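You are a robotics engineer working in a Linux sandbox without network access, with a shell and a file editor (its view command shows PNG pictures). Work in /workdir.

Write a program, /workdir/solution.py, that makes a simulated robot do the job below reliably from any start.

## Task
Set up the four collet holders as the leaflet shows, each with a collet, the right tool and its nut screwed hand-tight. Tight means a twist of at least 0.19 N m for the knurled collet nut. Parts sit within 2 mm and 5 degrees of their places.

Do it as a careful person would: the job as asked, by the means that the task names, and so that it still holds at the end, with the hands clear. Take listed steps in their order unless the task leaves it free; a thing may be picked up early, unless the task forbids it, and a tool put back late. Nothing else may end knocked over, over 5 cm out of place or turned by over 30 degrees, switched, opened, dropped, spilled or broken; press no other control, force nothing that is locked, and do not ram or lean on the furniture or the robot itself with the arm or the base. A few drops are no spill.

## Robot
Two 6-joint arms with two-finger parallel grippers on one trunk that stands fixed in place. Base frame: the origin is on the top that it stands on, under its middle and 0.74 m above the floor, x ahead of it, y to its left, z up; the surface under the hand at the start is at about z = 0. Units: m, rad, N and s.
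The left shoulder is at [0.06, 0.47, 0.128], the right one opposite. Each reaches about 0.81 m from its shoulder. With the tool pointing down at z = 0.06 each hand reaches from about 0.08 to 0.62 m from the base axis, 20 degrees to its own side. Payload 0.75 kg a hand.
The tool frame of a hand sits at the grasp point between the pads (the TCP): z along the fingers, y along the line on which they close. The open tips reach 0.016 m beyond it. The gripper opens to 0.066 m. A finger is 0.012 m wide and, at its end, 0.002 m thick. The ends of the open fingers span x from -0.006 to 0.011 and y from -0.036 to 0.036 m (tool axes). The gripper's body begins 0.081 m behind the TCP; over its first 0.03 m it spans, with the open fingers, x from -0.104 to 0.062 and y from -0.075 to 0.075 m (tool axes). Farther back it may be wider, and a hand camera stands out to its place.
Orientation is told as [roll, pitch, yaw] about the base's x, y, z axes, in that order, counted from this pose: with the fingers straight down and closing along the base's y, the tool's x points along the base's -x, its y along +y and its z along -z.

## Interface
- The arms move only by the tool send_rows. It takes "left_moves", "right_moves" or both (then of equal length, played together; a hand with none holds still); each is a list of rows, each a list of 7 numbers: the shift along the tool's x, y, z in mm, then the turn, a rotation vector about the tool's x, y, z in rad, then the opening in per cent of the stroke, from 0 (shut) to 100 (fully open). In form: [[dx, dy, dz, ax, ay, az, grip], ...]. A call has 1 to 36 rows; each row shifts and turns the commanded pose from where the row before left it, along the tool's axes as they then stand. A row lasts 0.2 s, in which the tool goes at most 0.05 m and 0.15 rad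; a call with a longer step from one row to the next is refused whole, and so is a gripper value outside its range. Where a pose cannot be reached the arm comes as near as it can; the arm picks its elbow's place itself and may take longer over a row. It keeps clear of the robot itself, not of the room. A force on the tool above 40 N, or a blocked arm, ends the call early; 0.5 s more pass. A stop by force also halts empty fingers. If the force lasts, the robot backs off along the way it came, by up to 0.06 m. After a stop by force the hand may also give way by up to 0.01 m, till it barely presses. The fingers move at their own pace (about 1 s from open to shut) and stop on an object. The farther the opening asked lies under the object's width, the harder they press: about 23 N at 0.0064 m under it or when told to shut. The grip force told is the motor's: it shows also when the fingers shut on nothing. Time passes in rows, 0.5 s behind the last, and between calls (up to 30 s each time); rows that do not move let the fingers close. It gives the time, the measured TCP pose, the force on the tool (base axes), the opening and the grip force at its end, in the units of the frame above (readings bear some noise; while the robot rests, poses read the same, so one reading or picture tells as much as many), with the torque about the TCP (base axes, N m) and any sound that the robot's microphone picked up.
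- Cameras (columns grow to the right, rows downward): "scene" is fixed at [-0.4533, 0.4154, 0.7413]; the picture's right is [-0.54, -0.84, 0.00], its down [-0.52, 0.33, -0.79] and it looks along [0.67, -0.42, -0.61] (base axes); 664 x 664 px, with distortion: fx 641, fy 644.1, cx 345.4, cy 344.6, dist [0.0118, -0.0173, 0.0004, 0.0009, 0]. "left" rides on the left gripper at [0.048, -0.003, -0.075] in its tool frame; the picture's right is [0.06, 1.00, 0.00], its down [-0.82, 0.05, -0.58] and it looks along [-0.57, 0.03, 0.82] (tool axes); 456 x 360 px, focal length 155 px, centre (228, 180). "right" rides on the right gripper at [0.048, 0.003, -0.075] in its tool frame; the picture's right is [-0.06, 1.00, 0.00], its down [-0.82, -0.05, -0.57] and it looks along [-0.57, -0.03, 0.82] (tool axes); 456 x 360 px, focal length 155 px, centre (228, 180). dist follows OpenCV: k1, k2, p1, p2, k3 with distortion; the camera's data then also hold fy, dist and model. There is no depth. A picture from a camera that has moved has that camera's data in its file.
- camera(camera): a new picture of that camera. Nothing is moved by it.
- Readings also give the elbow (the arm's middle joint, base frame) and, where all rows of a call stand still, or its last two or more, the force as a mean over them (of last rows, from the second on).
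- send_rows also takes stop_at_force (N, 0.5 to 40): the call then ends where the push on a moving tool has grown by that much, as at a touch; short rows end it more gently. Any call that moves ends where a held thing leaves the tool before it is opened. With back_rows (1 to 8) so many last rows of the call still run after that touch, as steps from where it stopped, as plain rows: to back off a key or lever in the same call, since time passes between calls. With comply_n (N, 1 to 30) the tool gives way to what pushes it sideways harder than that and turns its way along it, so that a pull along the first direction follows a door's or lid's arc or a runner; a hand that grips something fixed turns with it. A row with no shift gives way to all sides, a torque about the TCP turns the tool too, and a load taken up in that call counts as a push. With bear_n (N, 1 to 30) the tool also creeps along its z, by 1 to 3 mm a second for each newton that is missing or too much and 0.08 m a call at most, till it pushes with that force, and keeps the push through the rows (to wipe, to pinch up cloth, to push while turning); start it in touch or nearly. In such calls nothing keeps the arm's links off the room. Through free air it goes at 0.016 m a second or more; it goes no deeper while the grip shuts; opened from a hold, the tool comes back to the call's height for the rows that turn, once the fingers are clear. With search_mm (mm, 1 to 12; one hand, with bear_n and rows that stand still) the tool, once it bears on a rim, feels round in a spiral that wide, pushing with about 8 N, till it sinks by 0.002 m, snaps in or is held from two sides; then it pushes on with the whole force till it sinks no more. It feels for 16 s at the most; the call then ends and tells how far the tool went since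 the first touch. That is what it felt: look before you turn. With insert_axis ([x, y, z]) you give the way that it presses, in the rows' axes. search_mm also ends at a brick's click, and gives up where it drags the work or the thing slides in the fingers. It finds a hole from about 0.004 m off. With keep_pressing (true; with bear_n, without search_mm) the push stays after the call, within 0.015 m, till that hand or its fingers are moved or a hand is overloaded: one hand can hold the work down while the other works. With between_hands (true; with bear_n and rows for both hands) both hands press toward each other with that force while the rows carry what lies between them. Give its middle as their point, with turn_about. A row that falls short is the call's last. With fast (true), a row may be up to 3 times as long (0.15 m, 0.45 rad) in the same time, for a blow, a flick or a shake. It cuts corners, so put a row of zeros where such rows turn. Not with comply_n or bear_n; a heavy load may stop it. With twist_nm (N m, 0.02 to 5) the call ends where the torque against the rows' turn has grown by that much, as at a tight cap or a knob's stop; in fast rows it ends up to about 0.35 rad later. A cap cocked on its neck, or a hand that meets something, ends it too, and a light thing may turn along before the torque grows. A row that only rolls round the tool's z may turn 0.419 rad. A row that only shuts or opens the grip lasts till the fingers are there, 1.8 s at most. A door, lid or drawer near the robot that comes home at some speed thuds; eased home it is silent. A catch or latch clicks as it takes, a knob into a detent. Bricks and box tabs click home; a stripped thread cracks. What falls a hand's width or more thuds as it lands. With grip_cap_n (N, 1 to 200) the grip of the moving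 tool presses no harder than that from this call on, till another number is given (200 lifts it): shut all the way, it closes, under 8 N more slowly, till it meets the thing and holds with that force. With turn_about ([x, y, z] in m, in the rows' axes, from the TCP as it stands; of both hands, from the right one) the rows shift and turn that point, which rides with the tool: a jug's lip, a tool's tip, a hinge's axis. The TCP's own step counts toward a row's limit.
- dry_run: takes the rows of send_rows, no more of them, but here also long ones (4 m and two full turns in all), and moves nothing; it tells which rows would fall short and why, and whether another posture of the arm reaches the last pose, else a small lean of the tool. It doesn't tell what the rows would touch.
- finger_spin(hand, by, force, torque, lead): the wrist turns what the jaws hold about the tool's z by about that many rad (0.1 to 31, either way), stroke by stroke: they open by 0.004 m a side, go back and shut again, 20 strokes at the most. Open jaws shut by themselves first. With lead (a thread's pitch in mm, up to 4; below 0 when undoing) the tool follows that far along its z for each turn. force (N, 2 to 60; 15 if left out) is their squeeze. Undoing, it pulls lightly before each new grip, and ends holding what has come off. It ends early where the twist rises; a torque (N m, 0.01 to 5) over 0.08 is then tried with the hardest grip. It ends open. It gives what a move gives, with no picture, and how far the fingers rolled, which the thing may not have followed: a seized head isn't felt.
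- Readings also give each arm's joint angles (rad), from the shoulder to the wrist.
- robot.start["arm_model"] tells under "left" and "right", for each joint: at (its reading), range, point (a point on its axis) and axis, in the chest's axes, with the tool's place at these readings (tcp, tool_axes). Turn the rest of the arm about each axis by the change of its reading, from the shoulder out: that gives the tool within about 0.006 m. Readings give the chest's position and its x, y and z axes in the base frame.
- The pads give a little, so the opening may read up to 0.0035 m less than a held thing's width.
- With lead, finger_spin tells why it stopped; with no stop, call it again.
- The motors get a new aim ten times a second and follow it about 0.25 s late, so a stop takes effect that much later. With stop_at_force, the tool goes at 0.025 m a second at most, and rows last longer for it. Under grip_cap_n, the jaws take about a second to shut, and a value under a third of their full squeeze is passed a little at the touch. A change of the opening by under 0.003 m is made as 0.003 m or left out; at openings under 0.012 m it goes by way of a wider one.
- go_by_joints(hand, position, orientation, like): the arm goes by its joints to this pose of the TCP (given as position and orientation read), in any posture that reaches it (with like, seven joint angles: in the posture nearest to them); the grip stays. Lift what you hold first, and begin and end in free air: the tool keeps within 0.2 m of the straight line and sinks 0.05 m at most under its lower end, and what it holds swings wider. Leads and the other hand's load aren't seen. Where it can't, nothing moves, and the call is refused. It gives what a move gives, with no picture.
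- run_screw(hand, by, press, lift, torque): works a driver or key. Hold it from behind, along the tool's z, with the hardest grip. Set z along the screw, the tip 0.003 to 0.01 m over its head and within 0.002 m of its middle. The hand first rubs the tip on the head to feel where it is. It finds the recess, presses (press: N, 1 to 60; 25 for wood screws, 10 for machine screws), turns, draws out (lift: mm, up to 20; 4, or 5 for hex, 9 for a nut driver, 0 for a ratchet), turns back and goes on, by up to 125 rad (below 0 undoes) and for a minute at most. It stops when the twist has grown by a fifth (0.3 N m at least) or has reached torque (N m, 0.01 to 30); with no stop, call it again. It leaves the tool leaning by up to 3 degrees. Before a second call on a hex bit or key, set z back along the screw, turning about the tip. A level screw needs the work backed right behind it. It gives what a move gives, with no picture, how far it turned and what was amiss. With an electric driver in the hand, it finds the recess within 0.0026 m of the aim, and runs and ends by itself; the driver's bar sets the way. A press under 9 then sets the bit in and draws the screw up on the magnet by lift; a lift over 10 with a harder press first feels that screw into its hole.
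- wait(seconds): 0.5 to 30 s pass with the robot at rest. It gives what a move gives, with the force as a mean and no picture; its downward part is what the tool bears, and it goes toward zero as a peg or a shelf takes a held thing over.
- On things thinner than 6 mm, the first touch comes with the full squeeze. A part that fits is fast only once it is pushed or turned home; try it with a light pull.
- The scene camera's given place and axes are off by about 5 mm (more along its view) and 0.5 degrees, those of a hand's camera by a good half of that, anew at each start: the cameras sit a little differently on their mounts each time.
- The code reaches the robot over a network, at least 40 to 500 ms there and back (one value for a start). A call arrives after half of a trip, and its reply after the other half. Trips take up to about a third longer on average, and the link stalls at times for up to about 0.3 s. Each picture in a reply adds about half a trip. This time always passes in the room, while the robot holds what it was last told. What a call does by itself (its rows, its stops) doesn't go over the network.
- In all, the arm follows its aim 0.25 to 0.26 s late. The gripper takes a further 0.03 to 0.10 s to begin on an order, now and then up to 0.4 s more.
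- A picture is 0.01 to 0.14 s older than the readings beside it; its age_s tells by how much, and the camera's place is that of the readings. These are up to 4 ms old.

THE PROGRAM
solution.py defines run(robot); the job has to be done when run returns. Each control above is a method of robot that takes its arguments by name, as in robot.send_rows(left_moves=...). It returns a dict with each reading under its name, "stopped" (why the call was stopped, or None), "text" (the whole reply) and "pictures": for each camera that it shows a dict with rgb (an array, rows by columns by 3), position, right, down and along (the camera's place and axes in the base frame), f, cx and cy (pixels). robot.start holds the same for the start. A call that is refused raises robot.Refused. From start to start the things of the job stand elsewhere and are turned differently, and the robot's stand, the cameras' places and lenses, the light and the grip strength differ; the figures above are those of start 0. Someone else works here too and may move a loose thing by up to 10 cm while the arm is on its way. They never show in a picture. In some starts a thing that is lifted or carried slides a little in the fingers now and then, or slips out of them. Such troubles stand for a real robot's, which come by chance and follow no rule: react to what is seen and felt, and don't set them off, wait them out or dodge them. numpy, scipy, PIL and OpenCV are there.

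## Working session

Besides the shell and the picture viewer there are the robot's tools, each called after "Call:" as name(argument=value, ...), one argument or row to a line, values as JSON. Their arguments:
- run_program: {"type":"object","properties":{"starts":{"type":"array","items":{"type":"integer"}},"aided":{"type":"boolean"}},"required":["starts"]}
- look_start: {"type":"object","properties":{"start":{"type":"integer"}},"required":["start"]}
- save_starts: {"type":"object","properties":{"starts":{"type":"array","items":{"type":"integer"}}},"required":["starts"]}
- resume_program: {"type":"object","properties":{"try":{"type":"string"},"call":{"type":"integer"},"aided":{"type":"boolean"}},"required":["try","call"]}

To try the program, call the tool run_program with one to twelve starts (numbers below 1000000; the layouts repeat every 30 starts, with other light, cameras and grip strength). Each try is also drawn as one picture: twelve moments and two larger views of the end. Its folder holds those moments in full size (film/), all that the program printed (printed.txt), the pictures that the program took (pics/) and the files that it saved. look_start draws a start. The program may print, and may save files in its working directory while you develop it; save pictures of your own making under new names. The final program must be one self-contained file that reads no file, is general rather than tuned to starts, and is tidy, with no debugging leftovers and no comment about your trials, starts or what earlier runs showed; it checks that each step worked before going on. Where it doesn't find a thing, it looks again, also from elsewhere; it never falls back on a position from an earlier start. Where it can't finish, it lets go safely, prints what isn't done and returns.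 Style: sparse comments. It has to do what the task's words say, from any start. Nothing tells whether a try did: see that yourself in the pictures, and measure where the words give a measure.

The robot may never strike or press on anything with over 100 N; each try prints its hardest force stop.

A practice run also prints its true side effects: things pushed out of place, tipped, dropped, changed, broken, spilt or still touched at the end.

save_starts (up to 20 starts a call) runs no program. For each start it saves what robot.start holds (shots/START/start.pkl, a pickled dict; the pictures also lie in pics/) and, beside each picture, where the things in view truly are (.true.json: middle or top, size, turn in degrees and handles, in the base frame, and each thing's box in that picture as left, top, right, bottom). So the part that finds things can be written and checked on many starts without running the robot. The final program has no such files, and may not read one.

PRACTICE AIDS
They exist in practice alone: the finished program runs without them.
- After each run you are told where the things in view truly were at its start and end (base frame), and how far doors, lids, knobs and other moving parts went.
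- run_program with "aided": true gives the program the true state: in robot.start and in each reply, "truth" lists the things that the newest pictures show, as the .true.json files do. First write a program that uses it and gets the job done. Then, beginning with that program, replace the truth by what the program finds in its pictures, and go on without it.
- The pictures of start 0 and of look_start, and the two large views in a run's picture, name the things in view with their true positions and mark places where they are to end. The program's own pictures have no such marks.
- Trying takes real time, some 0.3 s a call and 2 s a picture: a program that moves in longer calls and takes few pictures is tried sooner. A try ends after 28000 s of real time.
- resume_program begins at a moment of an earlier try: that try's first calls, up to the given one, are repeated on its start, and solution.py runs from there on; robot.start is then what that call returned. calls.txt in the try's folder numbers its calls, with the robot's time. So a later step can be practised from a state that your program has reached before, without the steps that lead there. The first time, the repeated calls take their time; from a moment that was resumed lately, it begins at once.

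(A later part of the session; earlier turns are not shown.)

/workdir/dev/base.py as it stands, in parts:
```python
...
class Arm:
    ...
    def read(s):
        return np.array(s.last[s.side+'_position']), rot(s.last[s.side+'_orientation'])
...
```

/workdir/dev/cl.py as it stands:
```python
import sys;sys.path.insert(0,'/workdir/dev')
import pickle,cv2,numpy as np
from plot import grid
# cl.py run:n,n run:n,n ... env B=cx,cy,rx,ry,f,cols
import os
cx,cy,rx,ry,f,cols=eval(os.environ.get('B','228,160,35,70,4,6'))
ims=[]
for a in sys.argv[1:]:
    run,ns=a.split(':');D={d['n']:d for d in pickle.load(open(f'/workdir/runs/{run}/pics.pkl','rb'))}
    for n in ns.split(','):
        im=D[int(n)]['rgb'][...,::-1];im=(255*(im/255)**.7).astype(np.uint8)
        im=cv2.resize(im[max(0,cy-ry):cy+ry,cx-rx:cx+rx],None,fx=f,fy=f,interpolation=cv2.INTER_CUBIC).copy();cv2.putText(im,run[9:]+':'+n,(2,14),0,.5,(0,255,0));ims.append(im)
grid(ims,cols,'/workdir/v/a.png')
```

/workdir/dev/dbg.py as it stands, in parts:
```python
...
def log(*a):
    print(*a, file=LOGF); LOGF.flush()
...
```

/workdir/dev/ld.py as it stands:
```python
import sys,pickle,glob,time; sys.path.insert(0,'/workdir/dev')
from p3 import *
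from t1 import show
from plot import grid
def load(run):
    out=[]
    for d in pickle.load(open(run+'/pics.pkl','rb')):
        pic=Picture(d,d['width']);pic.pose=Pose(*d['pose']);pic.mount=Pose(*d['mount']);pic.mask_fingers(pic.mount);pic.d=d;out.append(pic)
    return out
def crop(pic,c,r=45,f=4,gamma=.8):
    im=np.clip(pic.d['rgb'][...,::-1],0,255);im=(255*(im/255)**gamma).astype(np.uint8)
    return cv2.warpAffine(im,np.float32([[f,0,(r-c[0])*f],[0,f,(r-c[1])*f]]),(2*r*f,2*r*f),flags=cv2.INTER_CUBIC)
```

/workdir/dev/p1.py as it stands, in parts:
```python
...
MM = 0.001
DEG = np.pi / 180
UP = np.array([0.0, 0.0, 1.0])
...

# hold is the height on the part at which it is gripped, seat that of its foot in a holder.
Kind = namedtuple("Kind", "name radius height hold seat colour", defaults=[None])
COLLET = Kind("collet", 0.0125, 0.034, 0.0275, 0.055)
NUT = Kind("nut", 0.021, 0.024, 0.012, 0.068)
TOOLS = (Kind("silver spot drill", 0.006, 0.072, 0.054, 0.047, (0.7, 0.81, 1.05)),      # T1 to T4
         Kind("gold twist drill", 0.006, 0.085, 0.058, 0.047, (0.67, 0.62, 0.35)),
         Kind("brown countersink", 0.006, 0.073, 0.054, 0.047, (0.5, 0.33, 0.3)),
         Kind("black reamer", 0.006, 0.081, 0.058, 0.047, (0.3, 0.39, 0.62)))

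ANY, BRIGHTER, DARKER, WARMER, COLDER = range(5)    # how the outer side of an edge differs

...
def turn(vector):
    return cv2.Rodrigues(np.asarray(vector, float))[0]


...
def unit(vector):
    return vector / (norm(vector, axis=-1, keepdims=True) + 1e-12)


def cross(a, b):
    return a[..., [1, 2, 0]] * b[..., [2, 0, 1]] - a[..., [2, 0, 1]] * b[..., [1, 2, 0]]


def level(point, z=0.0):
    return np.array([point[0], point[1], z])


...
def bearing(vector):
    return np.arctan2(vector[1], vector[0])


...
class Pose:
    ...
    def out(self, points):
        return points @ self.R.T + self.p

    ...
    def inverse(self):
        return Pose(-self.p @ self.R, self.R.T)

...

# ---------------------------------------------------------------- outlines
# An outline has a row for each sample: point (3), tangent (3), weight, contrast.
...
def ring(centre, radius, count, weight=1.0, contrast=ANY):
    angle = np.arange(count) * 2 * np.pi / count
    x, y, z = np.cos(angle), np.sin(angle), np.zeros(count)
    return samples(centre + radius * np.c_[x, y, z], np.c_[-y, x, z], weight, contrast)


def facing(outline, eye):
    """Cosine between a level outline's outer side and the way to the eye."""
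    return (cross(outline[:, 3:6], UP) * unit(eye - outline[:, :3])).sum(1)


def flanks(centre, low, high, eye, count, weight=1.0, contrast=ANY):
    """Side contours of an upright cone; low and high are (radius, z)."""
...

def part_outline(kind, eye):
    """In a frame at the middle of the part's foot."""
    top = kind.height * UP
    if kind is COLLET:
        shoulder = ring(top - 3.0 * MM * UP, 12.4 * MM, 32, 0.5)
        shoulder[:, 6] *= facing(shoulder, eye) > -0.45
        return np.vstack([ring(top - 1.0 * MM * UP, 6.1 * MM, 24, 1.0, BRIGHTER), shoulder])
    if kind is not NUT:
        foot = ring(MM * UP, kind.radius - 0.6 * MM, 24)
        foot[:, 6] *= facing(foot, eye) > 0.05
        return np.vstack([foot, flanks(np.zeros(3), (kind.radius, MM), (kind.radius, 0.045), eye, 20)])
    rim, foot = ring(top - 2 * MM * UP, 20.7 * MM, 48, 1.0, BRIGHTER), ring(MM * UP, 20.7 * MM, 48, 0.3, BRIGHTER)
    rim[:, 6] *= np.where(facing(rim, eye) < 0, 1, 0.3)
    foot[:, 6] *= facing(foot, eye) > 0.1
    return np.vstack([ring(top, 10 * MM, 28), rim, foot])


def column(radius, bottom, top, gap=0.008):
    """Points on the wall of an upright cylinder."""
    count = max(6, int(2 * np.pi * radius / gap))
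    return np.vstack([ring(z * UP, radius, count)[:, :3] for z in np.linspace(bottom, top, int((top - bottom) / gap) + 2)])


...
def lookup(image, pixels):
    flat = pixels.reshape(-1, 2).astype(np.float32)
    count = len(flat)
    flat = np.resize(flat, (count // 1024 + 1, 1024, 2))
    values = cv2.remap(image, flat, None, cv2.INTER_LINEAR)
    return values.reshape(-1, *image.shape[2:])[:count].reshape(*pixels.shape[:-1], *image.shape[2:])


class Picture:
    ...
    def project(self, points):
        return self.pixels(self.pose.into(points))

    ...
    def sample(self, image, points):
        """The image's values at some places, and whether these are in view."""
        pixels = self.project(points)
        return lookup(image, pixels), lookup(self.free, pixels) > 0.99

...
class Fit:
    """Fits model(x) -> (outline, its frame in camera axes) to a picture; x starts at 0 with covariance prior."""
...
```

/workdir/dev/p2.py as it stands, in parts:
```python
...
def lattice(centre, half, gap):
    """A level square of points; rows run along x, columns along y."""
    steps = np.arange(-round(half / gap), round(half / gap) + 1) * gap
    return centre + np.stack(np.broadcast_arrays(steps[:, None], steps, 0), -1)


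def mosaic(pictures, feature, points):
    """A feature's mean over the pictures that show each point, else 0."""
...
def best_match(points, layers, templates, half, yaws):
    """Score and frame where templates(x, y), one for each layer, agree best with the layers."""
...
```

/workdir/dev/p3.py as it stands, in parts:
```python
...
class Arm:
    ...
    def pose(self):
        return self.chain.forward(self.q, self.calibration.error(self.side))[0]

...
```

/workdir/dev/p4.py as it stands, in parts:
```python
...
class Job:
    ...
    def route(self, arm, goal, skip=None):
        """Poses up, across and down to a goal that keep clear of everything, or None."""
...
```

Call:
run_program(
  starts=[10,12,14,15,17,18,20,24],
  aided=true,
)

```text
start 10: the program ran to its end; ended at 494 s after 282 calls; force stops 0; side effects: ch nut0 was dropped, not set down; ch collet1 was dropped, not set down; ch nut3 was dropped, not set down; picture: runs/018_start10/film.png
truly, at the start (base frame, m): collet middle [0.103, 0.107, 0.017], turned -66.0 degrees; spot drill middle [0.342, -0.384, 0.043], turned -114.0 degrees; collet middle [0.126, 0.031, 0.017], turned 152.0 degrees; twist drill middle [0.271, -0.412, 0.05], turned -74.0 degrees; collet middle [0.452, 0.114, 0.017], turned -149.0 degrees; countersink middle [0.32, -0.434, 0.044], turned -34.0 degrees; collet middle [0.327, 0.153, 0.027], turned -39.0 degrees; reamer middle [0.293, -0.362, 0.048], turned 6.0 degrees; knurled collet nut middle [0.245, 0.037, 0.012], turned 32.0 degrees; knurled collet nut middle [0.162, -0.046, 0.012], turned -75.0 degrees; knurled collet nut middle [0.211, -0.161, 0.012], turned 180.0 degrees; knurled collet nut middle [0.256, -0.248, 0.012], turned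 71.0 degrees; leaflet middle [0.535, -0.195, 0.133], turned -104.0 degrees; collet block middle [0.3, 0.18, 0.01], turned -90.0 degrees; tool block middle [0.307, -0.398, 0.016], turned -114.0 degrees
truly, at the end (base frame, m): collet middle [0.103, 0.107, 0.017], turned -66.0 degrees; spot drill middle [0.383, -0.188, 0.006], turned 165.0 degrees; collet middle [0.137, 0.049, 0.011], turned 147.0 degrees; twist drill middle [0.279, -0.389, 0.061], turned -84.0 degrees; collet middle [0.452, 0.114, 0.017], turned -149.0 degrees; countersink middle [0.396, -0.244, 0.007], turned 13.0 degrees; collet middle [0.327, 0.154, 0.027], turned -36.0 degrees; reamer middle [0.294, -0.361, 0.048], turned 6.0 degrees; knurled collet nut middle [0.232, 0.094, 0.012], turned -7.0 degrees; knurled collet nut middle [0.161, -0.046, 0.012], turned -75.0 degrees; knurled collet nut middle [0.211, -0.161, 0.012], turned 180.0 degrees; knurled collet nut middle [0.083, -0.088, 0.012], turned 124.0 degrees; tool block middle [0.307, -0.398, 0.016], turned -114.0 degrees; collet block middle [0.3, 0.18, 0.01], turned -90.0 degrees; leaflet middle [0.573, -0.211, 0.133], turned -99.0 degrees

start 12: the program ran to its end; ended at 487 s after 269 calls; force stops 0; side effects: ch collet3 was dropped, not set down; ch collet0 was dropped, not set down; ch nut3 was dropped, not set down; picture: runs/018_start12/film.png
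truly, at the start (base frame, m): collet middle [0.223, 0.257, 0.027], turned -90.0 degrees; spot drill middle [0.333, -0.301, 0.043], turned -101.0 degrees; collet middle [0.199, 0.143, 0.017], turned 56.0 degrees; twist drill middle [0.269, -0.343, 0.05], turned -61.0 degrees; collet middle [0.393, 0.224, 0.017], turned 61.0 degrees; countersink middle [0.322, -0.354, 0.044], turned -21.0 degrees; collet middle [0.277, 0.203, 0.027], turned -39.0 degrees; reamer middle [0.28, -0.29, 0.048], turned 19.0 degrees; knurled collet nut middle [0.083, 0.078, 0.012], turned 25.0 degrees; knurled collet nut middle [0.147, -0.003, 0.012], turned -2.0 degrees; knurled collet nut middle [0.161, -0.066, 0.012], turned -171.0 degrees; knurled collet nut middle [0.166, -0.203, 0.012], turned 168.0 degrees; leaflet middle [0.585, -0.093, 0.133], turned -83.0 degrees; collet block middle [0.25, 0.23, 0.01], turned -90.0 degrees; tool block middle [0.301, -0.322, 0.016], turned -101.0 degrees
truly, at the end (base frame, m): collet middle [0.354, 0.195, 0.011], turned 120.0 degrees; spot drill middle [0.375, -0.186, 0.006], turned -35.0 degrees; collet middle [0.199, 0.143, 0.017], turned 56.0 degrees; twist drill middle [0.207, -0.143, 0.006], turned -109.0 degrees; collet middle [0.393, 0.224, 0.017], turned 61.0 degrees; countersink middle [0.322, -0.354, 0.044], turned -21.0 degrees; collet middle [0.363, 0.289, 0.011], turned -2.0 degrees; reamer middle [0.303, -0.255, 0.006], turned 67.0 degrees; knurled collet nut middle [0.083, 0.078, 0.012], turned 25.0 degrees; knurled collet nut middle [0.147, -0.003, 0.012], turned -2.0 degrees; knurled collet nut middle [0.167, -0.066, 0.012], turned -172.0 degrees; knurled collet nut middle [0.165, -0.203, 0.012], turned 169.0 degrees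; tool block middle [0.301, -0.322, 0.016], turned -101.0 degrees; collet block middle [0.25, 0.23, 0.01], turned -90.0 degrees

start 14: the program ran to its end; ended at 397 s after 256 calls; force stops 0; side effects: none; picture: runs/018_start14/film.png
truly, at the start (base frame, m): collet middle [0.376, 0.186, 0.027], turned -119.0 degrees; spot drill middle [0.431, -0.331, 0.043], turned -112.0 degrees; collet middle [0.097, 0.042, 0.017], turned -48.0 degrees; twist drill middle [0.361, -0.362, 0.05], turned -72.0 degrees; collet middle [0.29, 0.16, 0.017], turned 176.0 degrees; countersink middle [0.411, -0.381, 0.044], turned -32.0 degrees; collet middle [0.397, 0.112, 0.027], turned -68.0 degrees; reamer middle [0.381, -0.311, 0.048], turned 8.0 degrees; knurled collet nut middle [0.242, 0.042, 0.012], turned 148.0 degrees; knurled collet nut middle [0.23, -0.037, 0.012], turned -43.0 degrees; knurled collet nut middle [0.122, -0.097, 0.012], turned 174.0 degrees; knurled collet nut middle [0.138, -0.258, 0.012], turned -46.0 degrees; collet block middle [0.386, 0.149, 0.01], turned -119.0 degrees; leaflet middle [0.576, 0.031, 0.133], turned -87.0 degrees; tool block middle [0.396, -0.346, 0.016], turned -112.0 degrees
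truly, at the end (base frame, m): collet middle [0.292, 0.093, 0.017], turned -42.0 degrees; spot drill middle [0.391, -0.115, 0.006], turned -160.0 degrees; collet middle [0.097, 0.042, 0.017], turned -48.0 degrees; twist drill middle [0.337, -0.314, 0.006], turned 143.0 degrees; collet middle [0.221, 0.11, 0.011], turned 32.0 degrees; countersink middle [0.411, -0.382, 0.044], turned -32.0 degrees; collet middle [0.397, 0.112, 0.027], turned -68.0 degrees; reamer middle [0.423, -0.206, 0.006], turned -103.0 degrees; knurled collet nut middle [0.249, 0.05, 0.012], turned 147.0 degrees; knurled collet nut middle [0.225, -0.037, 0.012], turned -42.0 degrees; knurled collet nut middle [0.122, -0.097, 0.012], turned 174.0 degrees; knurled collet nut middle [0.138, -0.258, 0.012], turned -46.0 degrees; tool block middle [0.396, -0.346, 0.016], turned -112.0 degrees; collet block middle [0.386, 0.149, 0.01], turned -119.0 degrees

start 15: the program ran to its end; ended at 470 s after 280 calls; force stops 0; side effects: none; picture: runs/018_start15/film.png
truly, at the start (base frame, m): collet middle [0.247, 0.241, 0.027], turned -110.0 degrees; spot drill middle [0.346, -0.409, 0.043], turned -110.0 degrees; collet middle [0.161, 0.085, 0.017], turned -68.0 degrees; twist drill middle [0.277, -0.441, 0.05], turned -70.0 degrees; collet middle [0.298, 0.223, 0.027], turned -76.0 degrees; countersink middle [0.328, -0.459, 0.044], turned -30.0 degrees; collet middle [0.28, 0.172, 0.027], turned -59.0 degrees; reamer middle [0.295, -0.39, 0.048], turned 10.0 degrees; knurled collet nut middle [0.216, 0.004, 0.012], turned -175.0 degrees; knurled collet nut middle [0.247, -0.077, 0.012], turned -23.0 degrees; knurled collet nut middle [0.127, -0.063, 0.012], turned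 -174.0 degrees; knurled collet nut middle [0.236, -0.172, 0.012], turned -116.0 degrees; leaflet middle [0.564, -0.022, 0.133], turned -80.0 degrees; collet block middle [0.263, 0.207, 0.01], turned -110.0 degrees; tool block middle [0.311, -0.425, 0.016], turned -110.0 degrees
truly, at the end (base frame, m): collet middle [0.261, 0.133, 0.011], turned -22.0 degrees; spot drill middle [0.345, -0.409, 0.043], turned -110.0 degrees; collet middle [0.161, 0.085, 0.017], turned -68.0 degrees; twist drill middle [0.357, -0.096, 0.042], turned -100.0 degrees; collet middle [0.297, 0.224, 0.027], turned -76.0 degrees; countersink middle [0.447, -0.195, 0.007], turned -73.0 degrees; collet middle [0.187, 0.149, 0.011], turned -82.0 degrees; reamer middle [0.301, -0.374, 0.038], turned -24.0 degrees; knurled collet nut middle [0.216, 0.004, 0.012], turned -175.0 degrees; knurled collet nut middle [0.237, -0.073, 0.012], turned -23.0 degrees; knurled collet nut middle [0.127, -0.063, 0.012], turned -174.0 degrees; knurled collet nut middle [0.204, -0.234, 0.012], turned 67.0 degrees; tool block middle [0.311, -0.425, 0.016], turned -110.0 degrees; collet block middle [0.263, 0.208, 0.01], turned -109.0 degrees

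start 17: the program ran to its end; ended at 384 s after 255 calls; force stops 0; side effects: none; picture: runs/018_start17/film.png
truly, at the start (base frame, m): collet middle [0.195, 0.289, 0.027], turned -103.0 degrees; spot drill middle [0.192, -0.273, 0.043], turned -66.0 degrees; collet middle [0.193, 0.125, 0.017], turned -173.0 degrees; twist drill middle [0.165, -0.344, 0.05], turned -26.0 degrees; collet middle [0.42, 0.232, 0.017], turned 135.0 degrees; countersink middle [0.214, -0.322, 0.044], turned 14.0 degrees; collet middle [0.325, 0.213, 0.017], turned -89.0 degrees; reamer middle [0.143, -0.295, 0.048], turned 54.0 degrees; knurled collet nut middle [0.113, 0.037, 0.012], turned -166.0 degrees; knurled collet nut middle [0.184, 0.004, 0.012], turned -175.0 degrees; knurled collet nut middle [0.155, -0.093, 0.012], turned 39.0 degrees; knurled collet nut middle [0.124, -0.174, 0.012], turned -44.0 degrees; leaflet middle [0.471, -0.1, 0.133], turned -92.0 degrees; collet block middle [0.215, 0.257, 0.01], turned -103.0 degrees; tool block middle [0.179, -0.309, 0.016], turned -66.0 degrees
truly, at the end (base frame, m): collet middle [0.195, 0.289, 0.027], turned -103.0 degrees; spot drill middle [0.205, -0.036, 0.006], turned -9.0 degrees; collet middle [0.168, 0.124, 0.011], turned 148.0 degrees; twist drill middle [0.166, -0.344, 0.05], turned -26.0 degrees; collet middle [0.42, 0.232, 0.017], turned 135.0 degrees; countersink middle [0.23, -0.283, 0.007], turned 26.0 degrees; collet middle [0.418, 0.14, 0.011], turned -60.0 degrees; reamer middle [0.143, -0.295, 0.048], turned 54.0 degrees; knurled collet nut middle [0.113, 0.037, 0.012], turned -166.0 degrees; knurled collet nut middle [0.187, 0.011, 0.012], turned -176.0 degrees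; knurled collet nut middle [0.159, -0.105, 0.012], turned 37.0 degrees; knurled collet nut middle [0.124, -0.174, 0.012], turned -44.0 degrees; tool block middle [0.179, -0.309, 0.016], turned -66.0 degrees; collet block middle [0.215, 0.257, 0.01], turned -103.0 degrees; leaflet middle [0.48, -0.103, 0.133], turned -94.0 degrees

start 18: the program ran to its end; ended at 440 s after 274 calls; force stops 0; side effects: ch collet3 was dropped, not set down; ch nut2 was dropped, not set down; ch collet0 was dropped, not set down; ch tool2 was dropped, not set down; picture: runs/018_start18/film.png
truly, at the start (base frame, m): collet middle [0.31, 0.329, 0.017], turned -138.0 degrees; spot drill middle [0.168, -0.249, 0.043], turned -98.0 degrees; twist drill middle [0.107, -0.295, 0.05], turned -58.0 degrees; collet middle [0.189, 0.318, 0.017], turned 52.0 degrees; countersink middle [0.161, -0.302, 0.044], turned -18.0 degrees; collet middle [0.345, 0.228, 0.017], turned -132.0 degrees; reamer middle [0.115, -0.241, 0.048], turned 22.0 degrees; knurled collet nut middle [0.203, 0.1, 0.012], turned -74.0 degrees; knurled collet nut middle [0.069, -0.085, 0.012], turned -111.0 degrees; knurled collet nut middle [0.201, -0.002, 0.012], turned 72.0 degrees; knurled collet nut middle [0.147, -0.079, 0.012], turned -122.0 degrees; collet block middle [0.25, 0.23, 0.01], turned -90.0 degrees; leaflet middle [0.485, 0.047, 0.133], turned -91.0 degrees; tool block middle [0.138, -0.272, 0.016], turned -98.0 degrees
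truly, at the end (base frame, m): collet middle [0.345, 0.253, 0.011], turned -77.0 degrees; spot drill middle [0.154, -0.107, 0.006], turned 129.0 degrees; collet middle [0.102, 0.133, 0.017], turned 22.0 degrees; twist drill middle [0.107, -0.295, 0.05], turned -58.0 degrees; collet middle [0.189, 0.318, 0.017], turned 52.0 degrees; countersink middle [0.22, -0.189, 0.007], turned -133.0 degrees; collet middle [0.345, 0.092, 0.017], turned 159.0 degrees; reamer middle [0.154, -0.215, 0.006], turned 78.0 degrees; knurled collet nut middle [0.177, 0.161, 0.012], turned 116.0 degrees; knurled collet nut middle [0.069, -0.085, 0.012], turned -111.0 degrees; knurled collet nut middle [0.224, -0.062, 0.012], turned 78.0 degrees; knurled collet nut middle [0.147, -0.078, 0.012], turned -121.0 degrees; collet block middle [0.25, 0.23, 0.01], turned -90.0 degrees; tool block middle [0.138, -0.272, 0.016], turned -98.0 degrees

start 20: the program ran to its end; ended at 425 s after 269 calls; force stops 0; side effects: none; picture: runs/018_start20/film.png
truly, at the start (base frame, m): collet middle [0.221, 0.264, 0.017], turned -76.0 degrees; spot drill middle [0.249, -0.271, 0.043], turned -100.0 degrees; collet middle [0.146, 0.051, 0.017], turned 156.0 degrees; twist drill middle [0.186, -0.315, 0.05], turned -60.0 degrees; collet middle [0.377, 0.298, 0.017], turned 38.0 degrees; countersink middle [0.24, -0.324, 0.044], turned -20.0 degrees; collet middle [0.379, 0.121, 0.017], turned 17.0 degrees; reamer middle [0.196, -0.262, 0.048], turned 20.0 degrees; knurled collet nut middle [0.214, 0.015, 0.012], turned -14.0 degrees; knurled collet nut middle [0.181, -0.057, 0.012], turned -158.0 degrees; knurled collet nut middle [0.248, -0.099, 0.012], turned 173.0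 degrees; knurled collet nut middle [0.142, -0.146, 0.012], turned 158.0 degrees; collet block middle [0.3, 0.18, 0.01], turned -90.0 degrees; tool block middle [0.218, -0.293, 0.016], turned -100.0 degrees; leaflet middle [0.584, 0.03, 0.133], turned -111.0 degrees
truly, at the end (base frame, m): collet middle [0.229, 0.204, 0.011], turned -78.0 degrees; spot drill middle [0.303, -0.158, 0.042], turned 179.0 degrees; collet middle [0.146, 0.051, 0.017], turned 156.0 degrees; twist drill middle [0.186, -0.315, 0.05], turned -60.0 degrees; collet middle [0.377, 0.298, 0.017], turned 38.0 degrees; countersink middle [0.264, -0.16, 0.007], turned -103.0 degrees; collet middle [0.367, 0.078, 0.011], turned 52.0 degrees; reamer middle [0.196, -0.261, 0.048], turned 30.0 degrees; knurled collet nut middle [0.214, 0.015, 0.012], turned -14.0 degrees; knurled collet nut middle [0.182, -0.143, 0.021], turned -51.0 degrees; knurled collet nut middle [0.234, -0.025, 0.012], turned -26.0 degrees; knurled collet nut middle [0.141, -0.146, 0.012], turned 158.0 degrees; tool block middle [0.218, -0.293, 0.016], turned -100.0 degrees; collet block middle [0.3, 0.18, 0.01], turned -90.0 degrees

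start 24: the program ran to its end; ended at 400 s after 254 calls; force stops 0; side effects: none; picture: runs/018_start24/film.png
truly, at the start (base frame, m): collet middle [0.104, 0.324, 0.017], turned 113.0 degrees; spot drill middle [0.291, -0.285, 0.043], turned -84.0 degrees; collet middle [0.271, 0.182, 0.027], turned -73.0 degrees; twist drill middle [0.244, -0.344, 0.05], turned -44.0 degrees; collet middle [0.431, 0.212, 0.017], turned -154.0 degrees; countersink middle [0.297, -0.339, 0.044], turned -4.0 degrees; collet middle [0.387, 0.184, 0.011], turned 57.0 degrees; reamer middle [0.238, -0.291, 0.048], turned 36.0 degrees; knurled collet nut middle [0.196, 0.075, 0.012], turned -156.0 degrees; knurled collet nut middle [0.121, 0.053, 0.012], turned -55.0 degrees; knurled collet nut middle [0.097, -0.06, 0.012], turned 121.0 degrees; knurled collet nut middle [0.134, -0.183, 0.012], turned 44.0 degrees; collet block middle [0.298, 0.209, 0.01], turned -90.0 degrees; leaflet middle [0.546, -0.083, 0.133], turned -89.0 degrees; tool block middle [0.268, -0.315, 0.016], turned -84.0 degrees
truly, at the end (base frame, m): collet middle [0.201, 0.004, 0.011], turned 88.0 degrees; spot drill middle [0.396, -0.069, 0.006], turned -48.0 degrees; collet middle [0.271, 0.183, 0.027], turned -80.0 degrees; twist drill middle [0.244, -0.345, 0.05], turned -44.0 degrees; collet middle [0.431, 0.212, 0.017], turned -154.0 degrees; countersink middle [0.389, -0.111, 0.007], turned 60.0 degrees; collet middle [0.387, 0.184, 0.011], turned 57.0 degrees; reamer middle [0.237, -0.291, 0.048], turned 30.0 degrees; knurled collet nut middle [0.168, 0.052, 0.021], turned 59.0 degrees; knurled collet nut middle [0.146, 0.126, 0.012], turned -66.0 degrees; knurled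 collet nut middle [0.097, -0.06, 0.012], turned 121.0 degrees; knurled collet nut middle [0.134, -0.183, 0.012], turned 44.0 degrees; tool block middle [0.267, -0.315, 0.016], turned -84.0 degrees; collet block middle [0.297, 0.209, 0.01], turned -90.0 degrees
```

```bash
cd /workdir; for s in 10 12 14 15 17 18 20 24; do echo "== $s"; grep "^DROP\|TROUBLE\|no view\|Error" runs/018_start$s/log.txt | cut -c1-70 | tr '\n' ';' | sed 's/DROP //g; s/  */ /g; s/\.[0-9]*//g'; echo; grep "^FALLEN\|^CLOSE" runs/018_start$s/log.txt | sed "s/FALLEN {'name': //; s/'size.*'yaw/'yaw/; s/'foot_top.*//; s/'centre': //" | tr '\n' ' ' | sed "s/CLOSE/C/g; s/'//g"; echo; done; python3 - <<'E'
import pickle
for s in (10,17):
    last=None
    for p in pickle.load(open(f'/workdir/runs/018_start{s}/pics.pkl','rb')):
        for t in p['truth'] or []:
            if t['name']=='leaflet' and t['centre']!=last: last=t['centre'];print(s,p['n'],last,p['side'],p['pose'][0].round(3))
E
```

```text
== 10
collet 2 13 [328 150 170 ];collet 4 14 [147 25 170 ];nut 9 15 [307 -93 170 ];nut 4 9 [262 24 170 ];gold twist drill 2 18 [ 272 -412 170 ];brown countersink 16 19 [ 333 -141 170 ];silver spot drill 22 35 [ 373 -145 170 ];no view 0 0 0 there is no clear ;no view 0 -0 0 there is no clear ;no view 0 0 0 there is no clear ;
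spot drill, [0.412, -0.195, 0.006], yaw: -14.0, tilt: 90,  C 239 C 242 collet, [0.137, 0.049, 0.011], yaw: 147.0, tilt: 82,  C 247 C 250 twist drill, [0.279, -0.389, 0.061], yaw: -84.0, tilt: 40,  C 255 C 258 countersink, [0.439, -0.205, 0.031], yaw: 137.0, tilt: 147,  C 261 C 264 knurled collet nut, [0.232, 0.094, 0.012], yaw: -7.0, tilt: 180,  C 269 C 272 knurled collet nut, [0.083, -0.088, 0.012], yaw: 124.0, tilt: 180,  C 277 C 280 
== 12
collet 5 14 [288 152 170 ];collet 9 16 [260 93 170 ];nut 1 15 [159 -66 115];nut 4 16 [ 175 -177 170 ];silver spot drill 6 17 [ 341 -197 170 ];gold twist drill 14 21 [ 269 -130 170 ];black reamer 0 11 [ 279 -290 143];no view 0 0 0 there is no clear way;
collet, [0.354, 0.195, 0.011], yaw: 120.0, tilt: 82,  C 234 C 237 spot drill, [0.375, -0.186, 0.006], yaw: -35.0, tilt: 90,  C 242 C 245 twist drill, [0.207, -0.143, 0.006], yaw: -109.0, tilt: 90,  C 248 C 251 collet, [0.363, 0.289, 0.011], yaw: -2.0, tilt: 82,  C 256 C 259 reamer, [0.303, -0.255, 0.006], yaw: 67.0, tilt: 90,  C 264 C 267 
== 14
collet 9 12 [334 20 170 ];collet 8 15 [327 65 170 ];nut 4 11 [243 45 170 ];nut 3 12 [227 -37 170 ];silver spot drill 10 18 [ 398 -127 170 ];gold twist drill 3 17 [ 370 -340 170 ];black reamer 2 11 [ 383 -310 170 ];no view 0 0 0 there is no clear w;
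collet, [0.292, 0.093, 0.017], yaw: -42.0, tilt: 180,  C 221 C 224 spot drill, [0.391, -0.115, 0.006], yaw: -160.0, tilt: 90,  C 229 C 232 twist drill, [0.337, -0.314, 0.006], yaw: 143.0, tilt: 90,  C 235 C 238 collet, [0.221, 0.11, 0.011], yaw: 32.0, tilt: 82,  C 243 C 246 reamer, [0.423, -0.206, 0.006], yaw: -103.0, tilt: 90,  C 251 C 254 
== 15
collet 12 15 [334 18 170 ];collet 10 13 [334 18 170 ];nut 3 11 [247 -82 170 ];nut 0 12 [ 234 -174 100 ];black reamer 3 13 [ 307 -373 170 ];brown countersink 14 20 [ 361 -212 170 ];gold twist drill 18 21 [334 -61 170 ];no view 0 -0 0 there is no clear ;no view 0 -0 0 there is no clear;
collet, [0.261, 0.133, 0.011], yaw: -22.0, tilt: 82,  C 243 C 246 twist drill, [0.357, -0.096, 0.042], yaw: -100.0, tilt: 90,  C 251 C 254 countersink, [0.447, -0.195, 0.007], yaw: -73.0, tilt: 88,  C 257 collet, [0.187, 0.149, 0.011], yaw: -82.0, tilt: 82,  C 261 C 264 reamer, [0.301, -0.374, 0.038], yaw: -24.0, tilt: 90,  C 269 C 272 knurled collet nut, [0.204, -0.234, 0.012], yaw: 67.0, tilt: 180,  C 275 C 278 
== 17
collet 1 10 [187 121 140];collet 9 15 [279 46 170 ];nut 1 11 [178 5 114];nut 1 12 [147 -96 134];gold twist drill 0 18 [ 156 -346 143];silver spot drill 12 16 [257 -8 170 ];brown countersink 7 14 [ 258 -204 170 ];no view 0 0 0 there is no clear ;
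spot drill, [0.205, -0.036, 0.006], yaw: -9.0, tilt: 90,  C 226 C 229 collet, [0.168, 0.124, 0.011], yaw: 148.0, tilt: 82,  C 234 C 237 countersink, [0.23, -0.283, 0.007], yaw: 26.0, tilt: 88,  C 242 C 245 collet, [0.418, 0.14, 0.011], yaw: -60.0, tilt: 82,  C 250 C 253 
== 18
collet 8 19 [327 203 170 ];collet 7 16 [319 124 170 ];nut 0 12 [194 100 99];nut 5 14 [211 -29 170 ];black reamer 9 13 [ 254 -174 170 ];silver spot drill 10 16 [237 -53 170 ];brown countersink 8 15 [ 232 -177 170 ];
collet, [0.345, 0.253, 0.011], yaw: -77.0, tilt: 82,  C 231 C 234 spot drill, [0.154, -0.107, 0.006], yaw: 129.0, tilt: 90,  C 239 C 242 countersink, [0.22, -0.189, 0.007], yaw: -133.0, tilt: 88,  C 245 C 248 collet, [0.345, 0.092, 0.017], yaw: 159.0, tilt: 180,  C 253 C 256 reamer, [0.154, -0.215, 0.006], yaw: 78.0, tilt: 90,  C 261 C 264 knurled collet nut, [0.177, 0.161, 0.012], yaw: 116.0, tilt: 180,  C 269 C 272 
== 20
collet 7 17 [254 172 170 ];collet 8 11 [335 21 170 ];nut 8 11 [320 -4 170 ];nut 8 12 [309 -54 170 ];black reamer 3 11 [ 219 -247 170 ];brown countersink 9 13 [ 329 -163 170 ];silver spot drill 9 15 [312 -89 170 ];no view 0 -0 0 there is no clear ;
collet, [0.229, 0.204, 0.011], yaw: -78.0, tilt: 82,  C 228 C 231 spot drill, [0.303, -0.158, 0.042], yaw: 179.0, tilt: 90,  C 236 C 239 countersink, [0.264, -0.16, 0.007], yaw: -103.0, tilt: 88,  C 242 C 245 collet, [0.367, 0.078, 0.011], yaw: 52.0, tilt: 82,  C 250 C 253 knurled collet nut, [0.182, -0.143, 0.021], yaw: -51.0, tilt: 90,  C 258 C 261 knurled collet nut, [0.234, -0.025, 0.012], yaw: -26.0, tilt: 180,  C 264 C 267 
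== 24
collet 2 13 [274 184 170 ];collet 17 20 [238 -27 170 ];nut 8 11 [289 -8 170 ];TROUBLE the nut is not where it was;silver spot drill 8 15 [ 307 -108 170 ];black reamer 1 11 [ 242 -289 170 ];brown countersink 9 15 [ 314 -168 170 ];no view 0 -0 0 there is no clear ;no view 0 -0 0 there is no clear ;
collet, [0.201, 0.004, 0.011], yaw: 88.0, tilt: 82,  C 221 C 224 spot drill, [0.396, -0.069, 0.006], yaw: -48.0, tilt: 90,  C 229 C 232 countersink, [0.389, -0.111, 0.007], yaw: 60.0, tilt: 88,  C 235 C 238 collet, [0.387, 0.184, 0.011], yaw: 57.0, tilt: 82,  C 243 C 246 knurled collet nut, [0.168, 0.052, 0.021], yaw: 59.0, tilt: 90,  C 249 C 252 
10 5 [0.535, -0.195, 0.133] left [0.23  0.097 0.377]
10 242 [0.554, -0.202, 0.133] right [ 0.399 -0.187  0.185]
10 264 [0.573, -0.211, 0.133] right [ 0.428 -0.196  0.19 ]
17 5 [0.471, -0.1, 0.133] left [0.232 0.097 0.371]
17 253 [0.48, -0.103, 0.133] left [0.402 0.132 0.188]
```

```bash
cd /workdir && B=228,165,62,62,2,7 python3 dev/cl.py 018_start10:247,269,272 018_start12:234,237,242,248,264 018_start14:221,224,229,235,251 018_start15:251,269 018_start17:242 018_start18:253,261 018_start20:236,258,261
```

```text
(no output)
```

View /workdir/v/a.png

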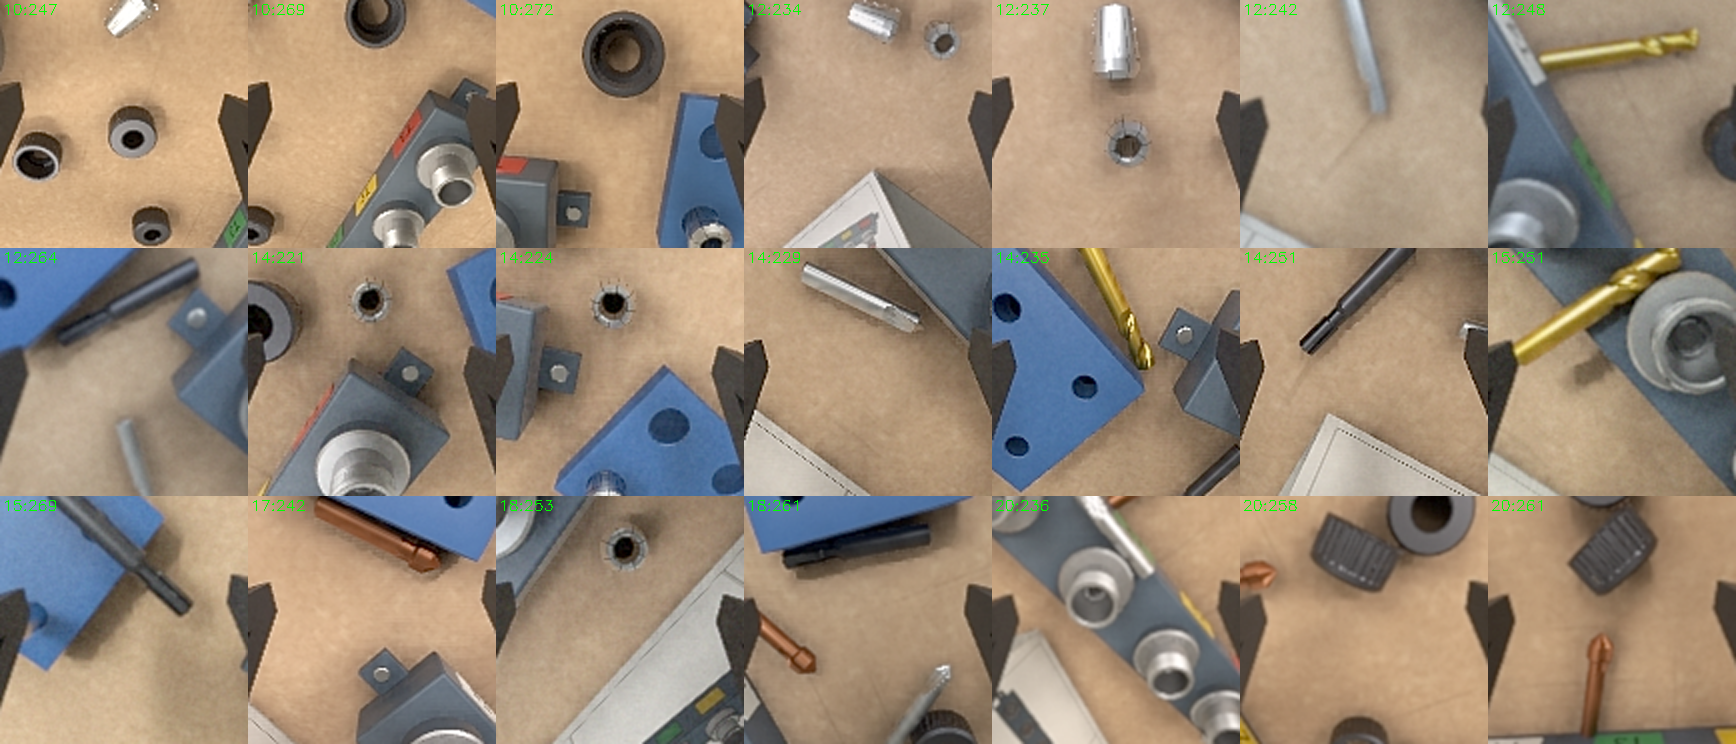

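```bash
cd /workdir/dev
cat > t10.py <<'E'
from ld import *
from p4 import *
import re,ast
np.set_printoptions(suppress=True,precision=2,linewidth=200)
NAMES={'collet':COLLET,'knurled collet nut':NUT,**{k.name.split(' ',1)[1]:k for k in TOOLS}}
def cases():
    for run in sorted(glob.glob('/workdir/runs/018_*')):
        P={p.d['n']:p for p in load(run)};F=[]
        for l in open(run+'/log.txt'):
            if l.startswith('LOOKS'): n0=int(l.split()[1])
            if l.startswith('FALLEN'): F.append((ast.literal_eval(l[7:]),[]))
            if l.startswith('CLOSE'): F[-1][1].append(P[int(l.split()[1])])
        n1=F[0][1][0].d['n'];x=P[n1].d['rack']
        off=level([.1855 + .05*round((x[0]-.1855)/.05) - x[0], .05*round(x[1]/.05) - x[1]])
        yield run[-2:],P,[p for n,p in P.items() if n0<n<n1],[(NAMES[t['name']],np.array(t['centre'])-off,t['tilt'],c) for t,c in F]
if __name__=='__main__':
  ims=[]
  for s,P,sur,F in cases():
    for kind,c,tilt,close in F:
        if kind in TOOLS and abs(tilt-90)<5:
            pts=lattice(c,.06,.001);f=mosaic(close,lambda v:np.minimum(norm(np.log(v.colour/v.light[...,None]),axis=-1)*4+np.clip(.5-v.light,0,1)*4,1)*(v.cold<.45),pts)
            def T(x,y): return [2.*((abs(x)<kind.height/2)&(abs(y)<.006))-((abs(x)<kind.height/2+.004)&(abs(y)<.011))]
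            sc,fr=best_match(pts,[f],T,.05,np.arange(0,180,2)*DEG);fr.p[2]=c[2]
            g=fr.out(lattice(np.zeros(3),.048,.00025)[:,144:241])
            p=close[-1];im=lookup(p.colour,p.project(g));col=np.median(im[100:280,38:59].reshape(-1,3),0)
            far=[np.median(q.sample(q.colour,fr.out(np.outer(np.linspace(-.025,.025,9),[1,0,0])))[0],0) for q in sur if q.sample(q.colour,c[None])[1][0] and unit(q.pose.p-c)[2]>.8]
            print(s,kind.name,col,np.median(far,0) if far else '')
            ims.append((kind.name,(255*(np.clip(im*[200,160,115],0,255)[...,::-1]/255)**.7).astype(np.uint8)))
  ims=[i for n,i in sorted(ims,key=lambda x:x[0])]
  for im in ims: im[::40,:4]=0
  cv2.imwrite('/workdir/v/a.png',np.hstack(ims))
E
python3 t10.py | sort -k2
```

```text
18 black reamer [0.16 0.19 0.23] [0.18 0.19 0.21]
15 black reamer [0.24 0.29 0.4 ] [0.31 0.4  0.55]
14 black reamer [0.29 0.35 0.48] [0.31 0.37 0.5 ]
12 black reamer [0.38 0.51 0.73] [0.36 0.5  0.76]
17 brown countersink [0.51 0.35 0.27] [0.54 0.37 0.3 ]
20 brown countersink [0.74 0.52 0.41] [0.68 0.49 0.4 ]
18 brown countersink [0.79 0.57 0.48] [0.6  0.42 0.33]
24 brown countersink [0.86 0.65 0.54] [0.83 0.68 0.58]
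15 brown countersink [0.9  1.07 1.3 ] [1.   1.19 1.46]
15 gold twist drill [0.54 0.68 0.88] [0.51 0.61 0.79]
12 gold twist drill [0.92 0.94 0.55] [0.96 0.99 0.65]
14 gold twist drill [0.95 0.95 0.44] [0.86 0.86 0.42]
17 silver spot drill [0.44 0.57 0.78] [0.43 0.62 0.94]
20 silver spot drill [0.47 0.56 0.72] [0.51 0.64 0.9 ]
18 silver spot drill [0.71 0.88 1.14] [1.04 1.26 1.61]
14 silver spot drill [0.78 0.94 1.19] [1.11 1.39 1.83]
12 silver spot drill [0.87 1.05 1.35] [0.77 0.87 1.05]
24 silver spot drill [0.95 1.16 1.49] [0.75 0.89 1.09]
10 silver spot drill [1.09 1.33 1.67] [1.03 1.26 1.6 ]
```

View /workdir/v/a.png

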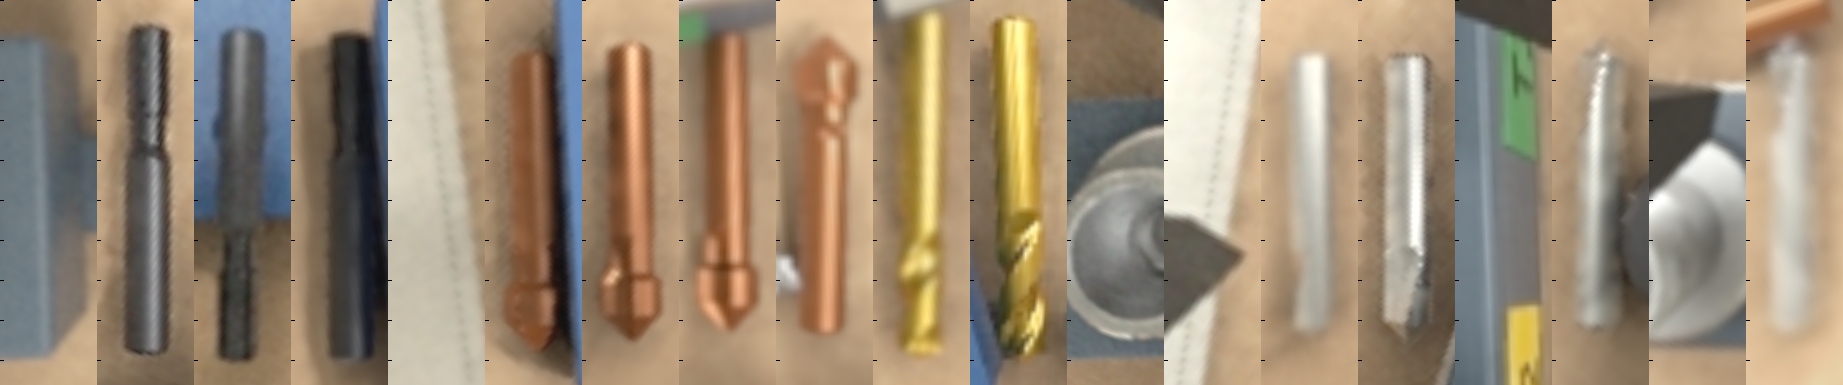

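```bash
cd /workdir/dev && cp p1.py p1_old.txt && cp p4.py p4_old.txt && python3 - <<'E'
s=open('p1.py').read()
a=s.index('# hold is the height');b=s.index('ANY, BRIGHTER')
s=s[:a]+'''# A part's frame is at the middle of its foot. profile: (radius, height) in mm; hold: where it is gripped;
# seat: the height of its foot in a holder; taper: how much it slopes when it lies; colour: relative to the bench.
Kind = namedtuple("Kind", "name radius height hold seat profile taper colour")
COLLET = Kind("collet", 0.0125, 0.034, 0.028, 0.055, ((8.7, 0), (12.3, 25), (12.4, 30), (9.5, 34)), 8, None)
NUT = Kind("nut", 0.021, 0.024, 0.012, 0.068, ((20, 0), (21, 1), (21, 21), (18, 24)), 0, None)
TOOLS = (Kind("silver spot drill", 0.006, 0.072, 0.052, 0.047, ((6, 0), (6, 67), (0.5, 72)), 0, (0.7, 0.81, 1.05)),
         Kind("gold twist drill", 0.006, 0.085, 0.058, 0.047, ((6, 0), (6, 82), (0.5, 85)), 0, (0.67, 0.62, 0.35)),
         Kind("brown countersink", 0.006, 0.073, 0.052, 0.047, ((6, 0), (6, 55), (8, 58), (8, 65), (0.5, 73)), 2,
              (0.5, 0.33, 0.3)),
         Kind("black reamer", 0.006, 0.081, 0.058, 0.047, ((6, 0), (6, 49), (4, 52), (4.8, 64), (4.8, 81)), 0,
              (0.3, 0.39, 0.62)))                   # for T1 to T4

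UPRIGHT, LYING, INVERTED = range(3)
'''+s[b:]
s=s.replace('''# ---------------------------------------------------------------- outlines''','''def at_rest(kind, posture, place, yaw=0.0):
    """The pose of a part whose middle is over a place on a level surface; lying, it points along yaw."""
    tilt = (0, 90 - kind.taper, 180)[posture] * DEG
    R = turn(yaw * UP) @ turn([0, tilt, 0])
    lowest = min(z * np.cos(tilt) - radius * np.sin(tilt) for radius, z in kind.profile) * MM
    return Pose(place - level(R[:, 2] * kind.height / 2, lowest), R)


# ---------------------------------------------------------------- outlines''')
a=s.index('def part_outline');b=s.index('def column')
s=s[:a]+'''def upright_outline(kind, eye):
    top = kind.height * UP
    if kind is COLLET:
        shoulder = ring(top - 3.0 * MM * UP, 12.4 * MM, 32, 0.5)
        shoulder[:, 6] *= facing(shoulder, eye) > -0.45
        return np.vstack([ring(top - 1.0 * MM * UP, 6.1 * MM, 24, 1.0, BRIGHTER), shoulder])
    rim, foot = ring(top - 2 * MM * UP, 20.7 * MM, 48, 1.0, BRIGHTER), ring(MM * UP, 20.7 * MM, 48, 0.3, BRIGHTER)
    rim[:, 6] *= np.where(facing(rim, eye) < 0, 1, 0.3)
    foot[:, 6] *= facing(foot, eye) > 0.1
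    return np.vstack([ring(top, 10 * MM, 28), rim, foot])


def silhouette(kind, eye):
    """A part's contour and the hole in the end that is seen."""
    profile = np.array(kind.profile) * MM
    lines = [flanks(np.zeros(3), low, high, eye, int(norm(high - low) / 0.002) + 1)
             for low, high in zip(profile, profile[1:])]
    steps = np.diff(np.vstack([[0, 0], profile, [0, kind.height]]), axis=0)
    for (radius, z), faces in zip(profile, zip(steps, steps[1:])):
        edge = ring(z * UP, radius, int(radius / 0.00035) + 1)
        seen = [((dz * cross(edge[:, 3:6], UP) - dr * UP) * (eye - edge[:, :3])).sum(1) > 0 for dr, dz in faces]
        edge[:, 6] = seen[0] != seen[1]
        lines.append(edge)
    if kind not in TOOLS:
        foot, top = (15.5 * MM, 10 * MM) if kind is NUT else (6.1 * MM, 6.1 * MM)
        lines += [ring(np.zeros(3), foot, 32, eye[2] < -0.3 * norm(eye)),
                  ring(kind.height * UP, top, 32, eye[2] - kind.height > 0.3 * norm(eye))]
    return np.vstack(lines)


def part_outline(kind, posture, eye):
    return upright_outline(kind, eye) if posture == UPRIGHT and kind not in TOOLS else silhouette(kind, eye)


'''+s[b:]
open('p1.py','w').write(s)
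E
cat > t11.py <<'E'
from t10 import *
import p4
p4.trace=lambda *a:None
def fit_pose(pic,kind,posture,pose,prior,tries=2,gen=False):
    mid=pose.out(kind.height/2*UP)
    def moved(x): return pose.moved(np.r_[x[:3],0,0,x[3:].sum()],mid)
    def model(x):
        seen=pic.pose.inverse()@moved(x)
        return (silhouette(kind,seen.inverse().p) if gen else part_outline(kind,posture,seen.inverse().p)),seen
    f=Fit(pic,model,prior,tries);return moved(f.x),f
def hyps(pic,kind,c):
    out=[]
    for post,yaws in((0,[0]),(2,[0]),(1,np.arange(8)*45*DEG)):
        r=[fit_pose(pic,kind,post,at_rest(kind,post,level(c),y),[5*MM,5*MM,MM]+[.3]*(post==1)) for y in yaws]
        out.append(max(r,key=lambda a:a[1].score*min(1,a[1].seen/20)))
    return out
if __name__=='__main__':
  t0=time.time()
  for s,P,sur,F in cases():
    x=sur[0].d['rack'];off=level([.1855 + .05*round((x[0]-.1855)/.05) - x[0], .05*round(x[1]/.05) - x[1]])
    T={tuple(t['centre']):t for p in sur for t in p.d['truth'] if t['name'] in('collet','knurled collet nut') and t['tilt']<5 and t['foot_top_z'][0]<.003}
    F=F+[(NAMES[t['name']],np.array(t['centre'])-off,0,[]) for t in list(T.values())[::2]]
    for kind,c,tilt,close in F:
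        if kind in TOOLS: continue
        far=max((q for q in sur if q.sample(q.colour,c[None])[1][0]),key=lambda q:unit(q.pose.p-c)[2])
        o=''
        for pic in [far]+close:
            if not pic.sample(pic.colour,c[None])[1][0]: continue
            h=hyps(pic,kind,c+[.003,-.002,0]);sc=[f.score for _,f in h];k=int(np.argmax(sc))
            ok=[0,180,85][k];o+=' | %.2f %.2f %.2f %s'%(*sc,'  ' if abs(ok-tilt)<10 else 'XX')+(' %4.0f'%(bearing(h[2][0].R[:,2])/DEG) if 45<tilt<135 else '     ')
        print(kind.name[:3],'%3d'%tilt,s,o)
  print(time.time()-t0)
E
python3 t11.py | sort
```

```text
89.26256895065308
col   0 10  | 0.71 0.52 0.57        
col   0 12  | 0.76 0.66 0.55        
col   0 14  | 0.77 0.57 0.46        
col   0 15  | 0.84 0.51 0.50        
col   0 17  | 0.82 0.58 0.51        
col   0 18  | 0.79 0.69 0.61        
col   0 18  | 0.81 0.59 0.63        
col   0 20  | 0.72 0.54 0.41        
col   0 24  | 0.79 0.66 0.53        
col  82 10  | 0.41 0.52 0.67      57 | 0.28 0.45 0.54      62 | 0.29 0.50 0.61      55
col  82 12  | 0.32 0.54 0.55    -164 | 0.25 0.53 0.55      39 | 0.31 0.50 0.53      39
col  82 12  | 0.35 0.49 0.57     -93 | 0.38 0.39 0.46      79 | 0.29 0.43 0.48      78
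col  82 14  | 0.48 0.55 0.60     109 | 0.36 0.51 0.56     114 | 0.38 0.52 0.52     113
col  82 15  | 0.41 0.44 0.59      48 | 0.35 0.36 0.50      69 | 0.38 0.54 0.54 XX   71
col  82 15  | 0.41 0.63 0.71     100 | 0.36 0.41 0.60      12 | 0.35 0.40 0.61      18
col  82 17  | 0.41 0.59 0.54 XX -173 | 0.29 0.55 0.64      40 | 0.32 0.37 0.63      36
col  82 17  | 0.45 0.52 0.60    -179 | 0.31 0.41 0.45     179 | 0.30 0.38 0.40       2
col  82 18  | 0.49 0.51 0.77      39 | 0.42 0.51 0.62      36 | 0.34 0.45 0.64    -130
col  82 20  | 0.32 0.49 0.50    -146 | 0.33 0.42 0.69      45 | 0.35 0.46 0.66      46
col  82 20  | 0.41 0.40 0.55      -5 | 0.25 0.32 0.50       5 | 0.30 0.29 0.45     100
col  82 24  | 0.38 0.56 0.65     144 | 0.42 0.49 0.50     148 | 0.39 0.43 0.60     150
col  82 24  | 0.42 0.57 0.60    -119 | 0.40 0.49 0.49 XX   -3 | 0.33 0.40 0.48     163
col 180 14  | 0.61 0.70 0.38         | 0.53 0.62 0.35         | 0.55 0.61 0.34        
col 180 18  | 0.61 0.64 0.58         | 0.62 0.68 0.40         | 0.63 0.73 0.50        
nut   0 10  | 0.84 0.71 0.60        
nut   0 12  | 0.71 0.63 0.51        
nut   0 12  | 0.83 0.69 0.57        
nut   0 14  | 0.76 0.70 0.52        
nut   0 14  | 0.95 0.71 0.55        
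nut   0 15  | 0.82 0.59 0.45        
nut   0 17  | 0.73 0.71 0.51        
nut   0 17  | 0.82 0.61 0.67        
nut   0 18  | 0.80 0.55 0.46        
nut   0 20  | 0.68 0.60 0.55        
nut   0 24  | 0.62 0.62 0.58 XX     
nut  90 20  | 0.36 0.32 0.72      41 | 0.25 0.30 0.74      40 | 0.25 0.30 0.70      39
nut  90 24  | 0.49 0.44 0.94     149 | 0.40 0.34 0.95     149 | 0.39 0.35 0.95     149
nut 180 10  | 0.40 0.68 0.61         | 0.56 0.69 0.45         | 0.61 0.69 0.44        
nut 180 10  | 0.76 0.81 0.53         | 0.55 0.84 0.63         | 0.62 0.72 0.45        
nut 180 15  | 0.58 0.64 0.51         | 0.60 0.64 0.39         | 0.64 0.68 0.42        
nut 180 18  | 0.55 0.82 0.73         | 0.57 0.67 0.43         | 0.61 0.68 0.40        
nut 180 20  | 0.52 0.78 0.47         | 0.50 0.64 0.35         | 0.49 0.65 0.36        
```

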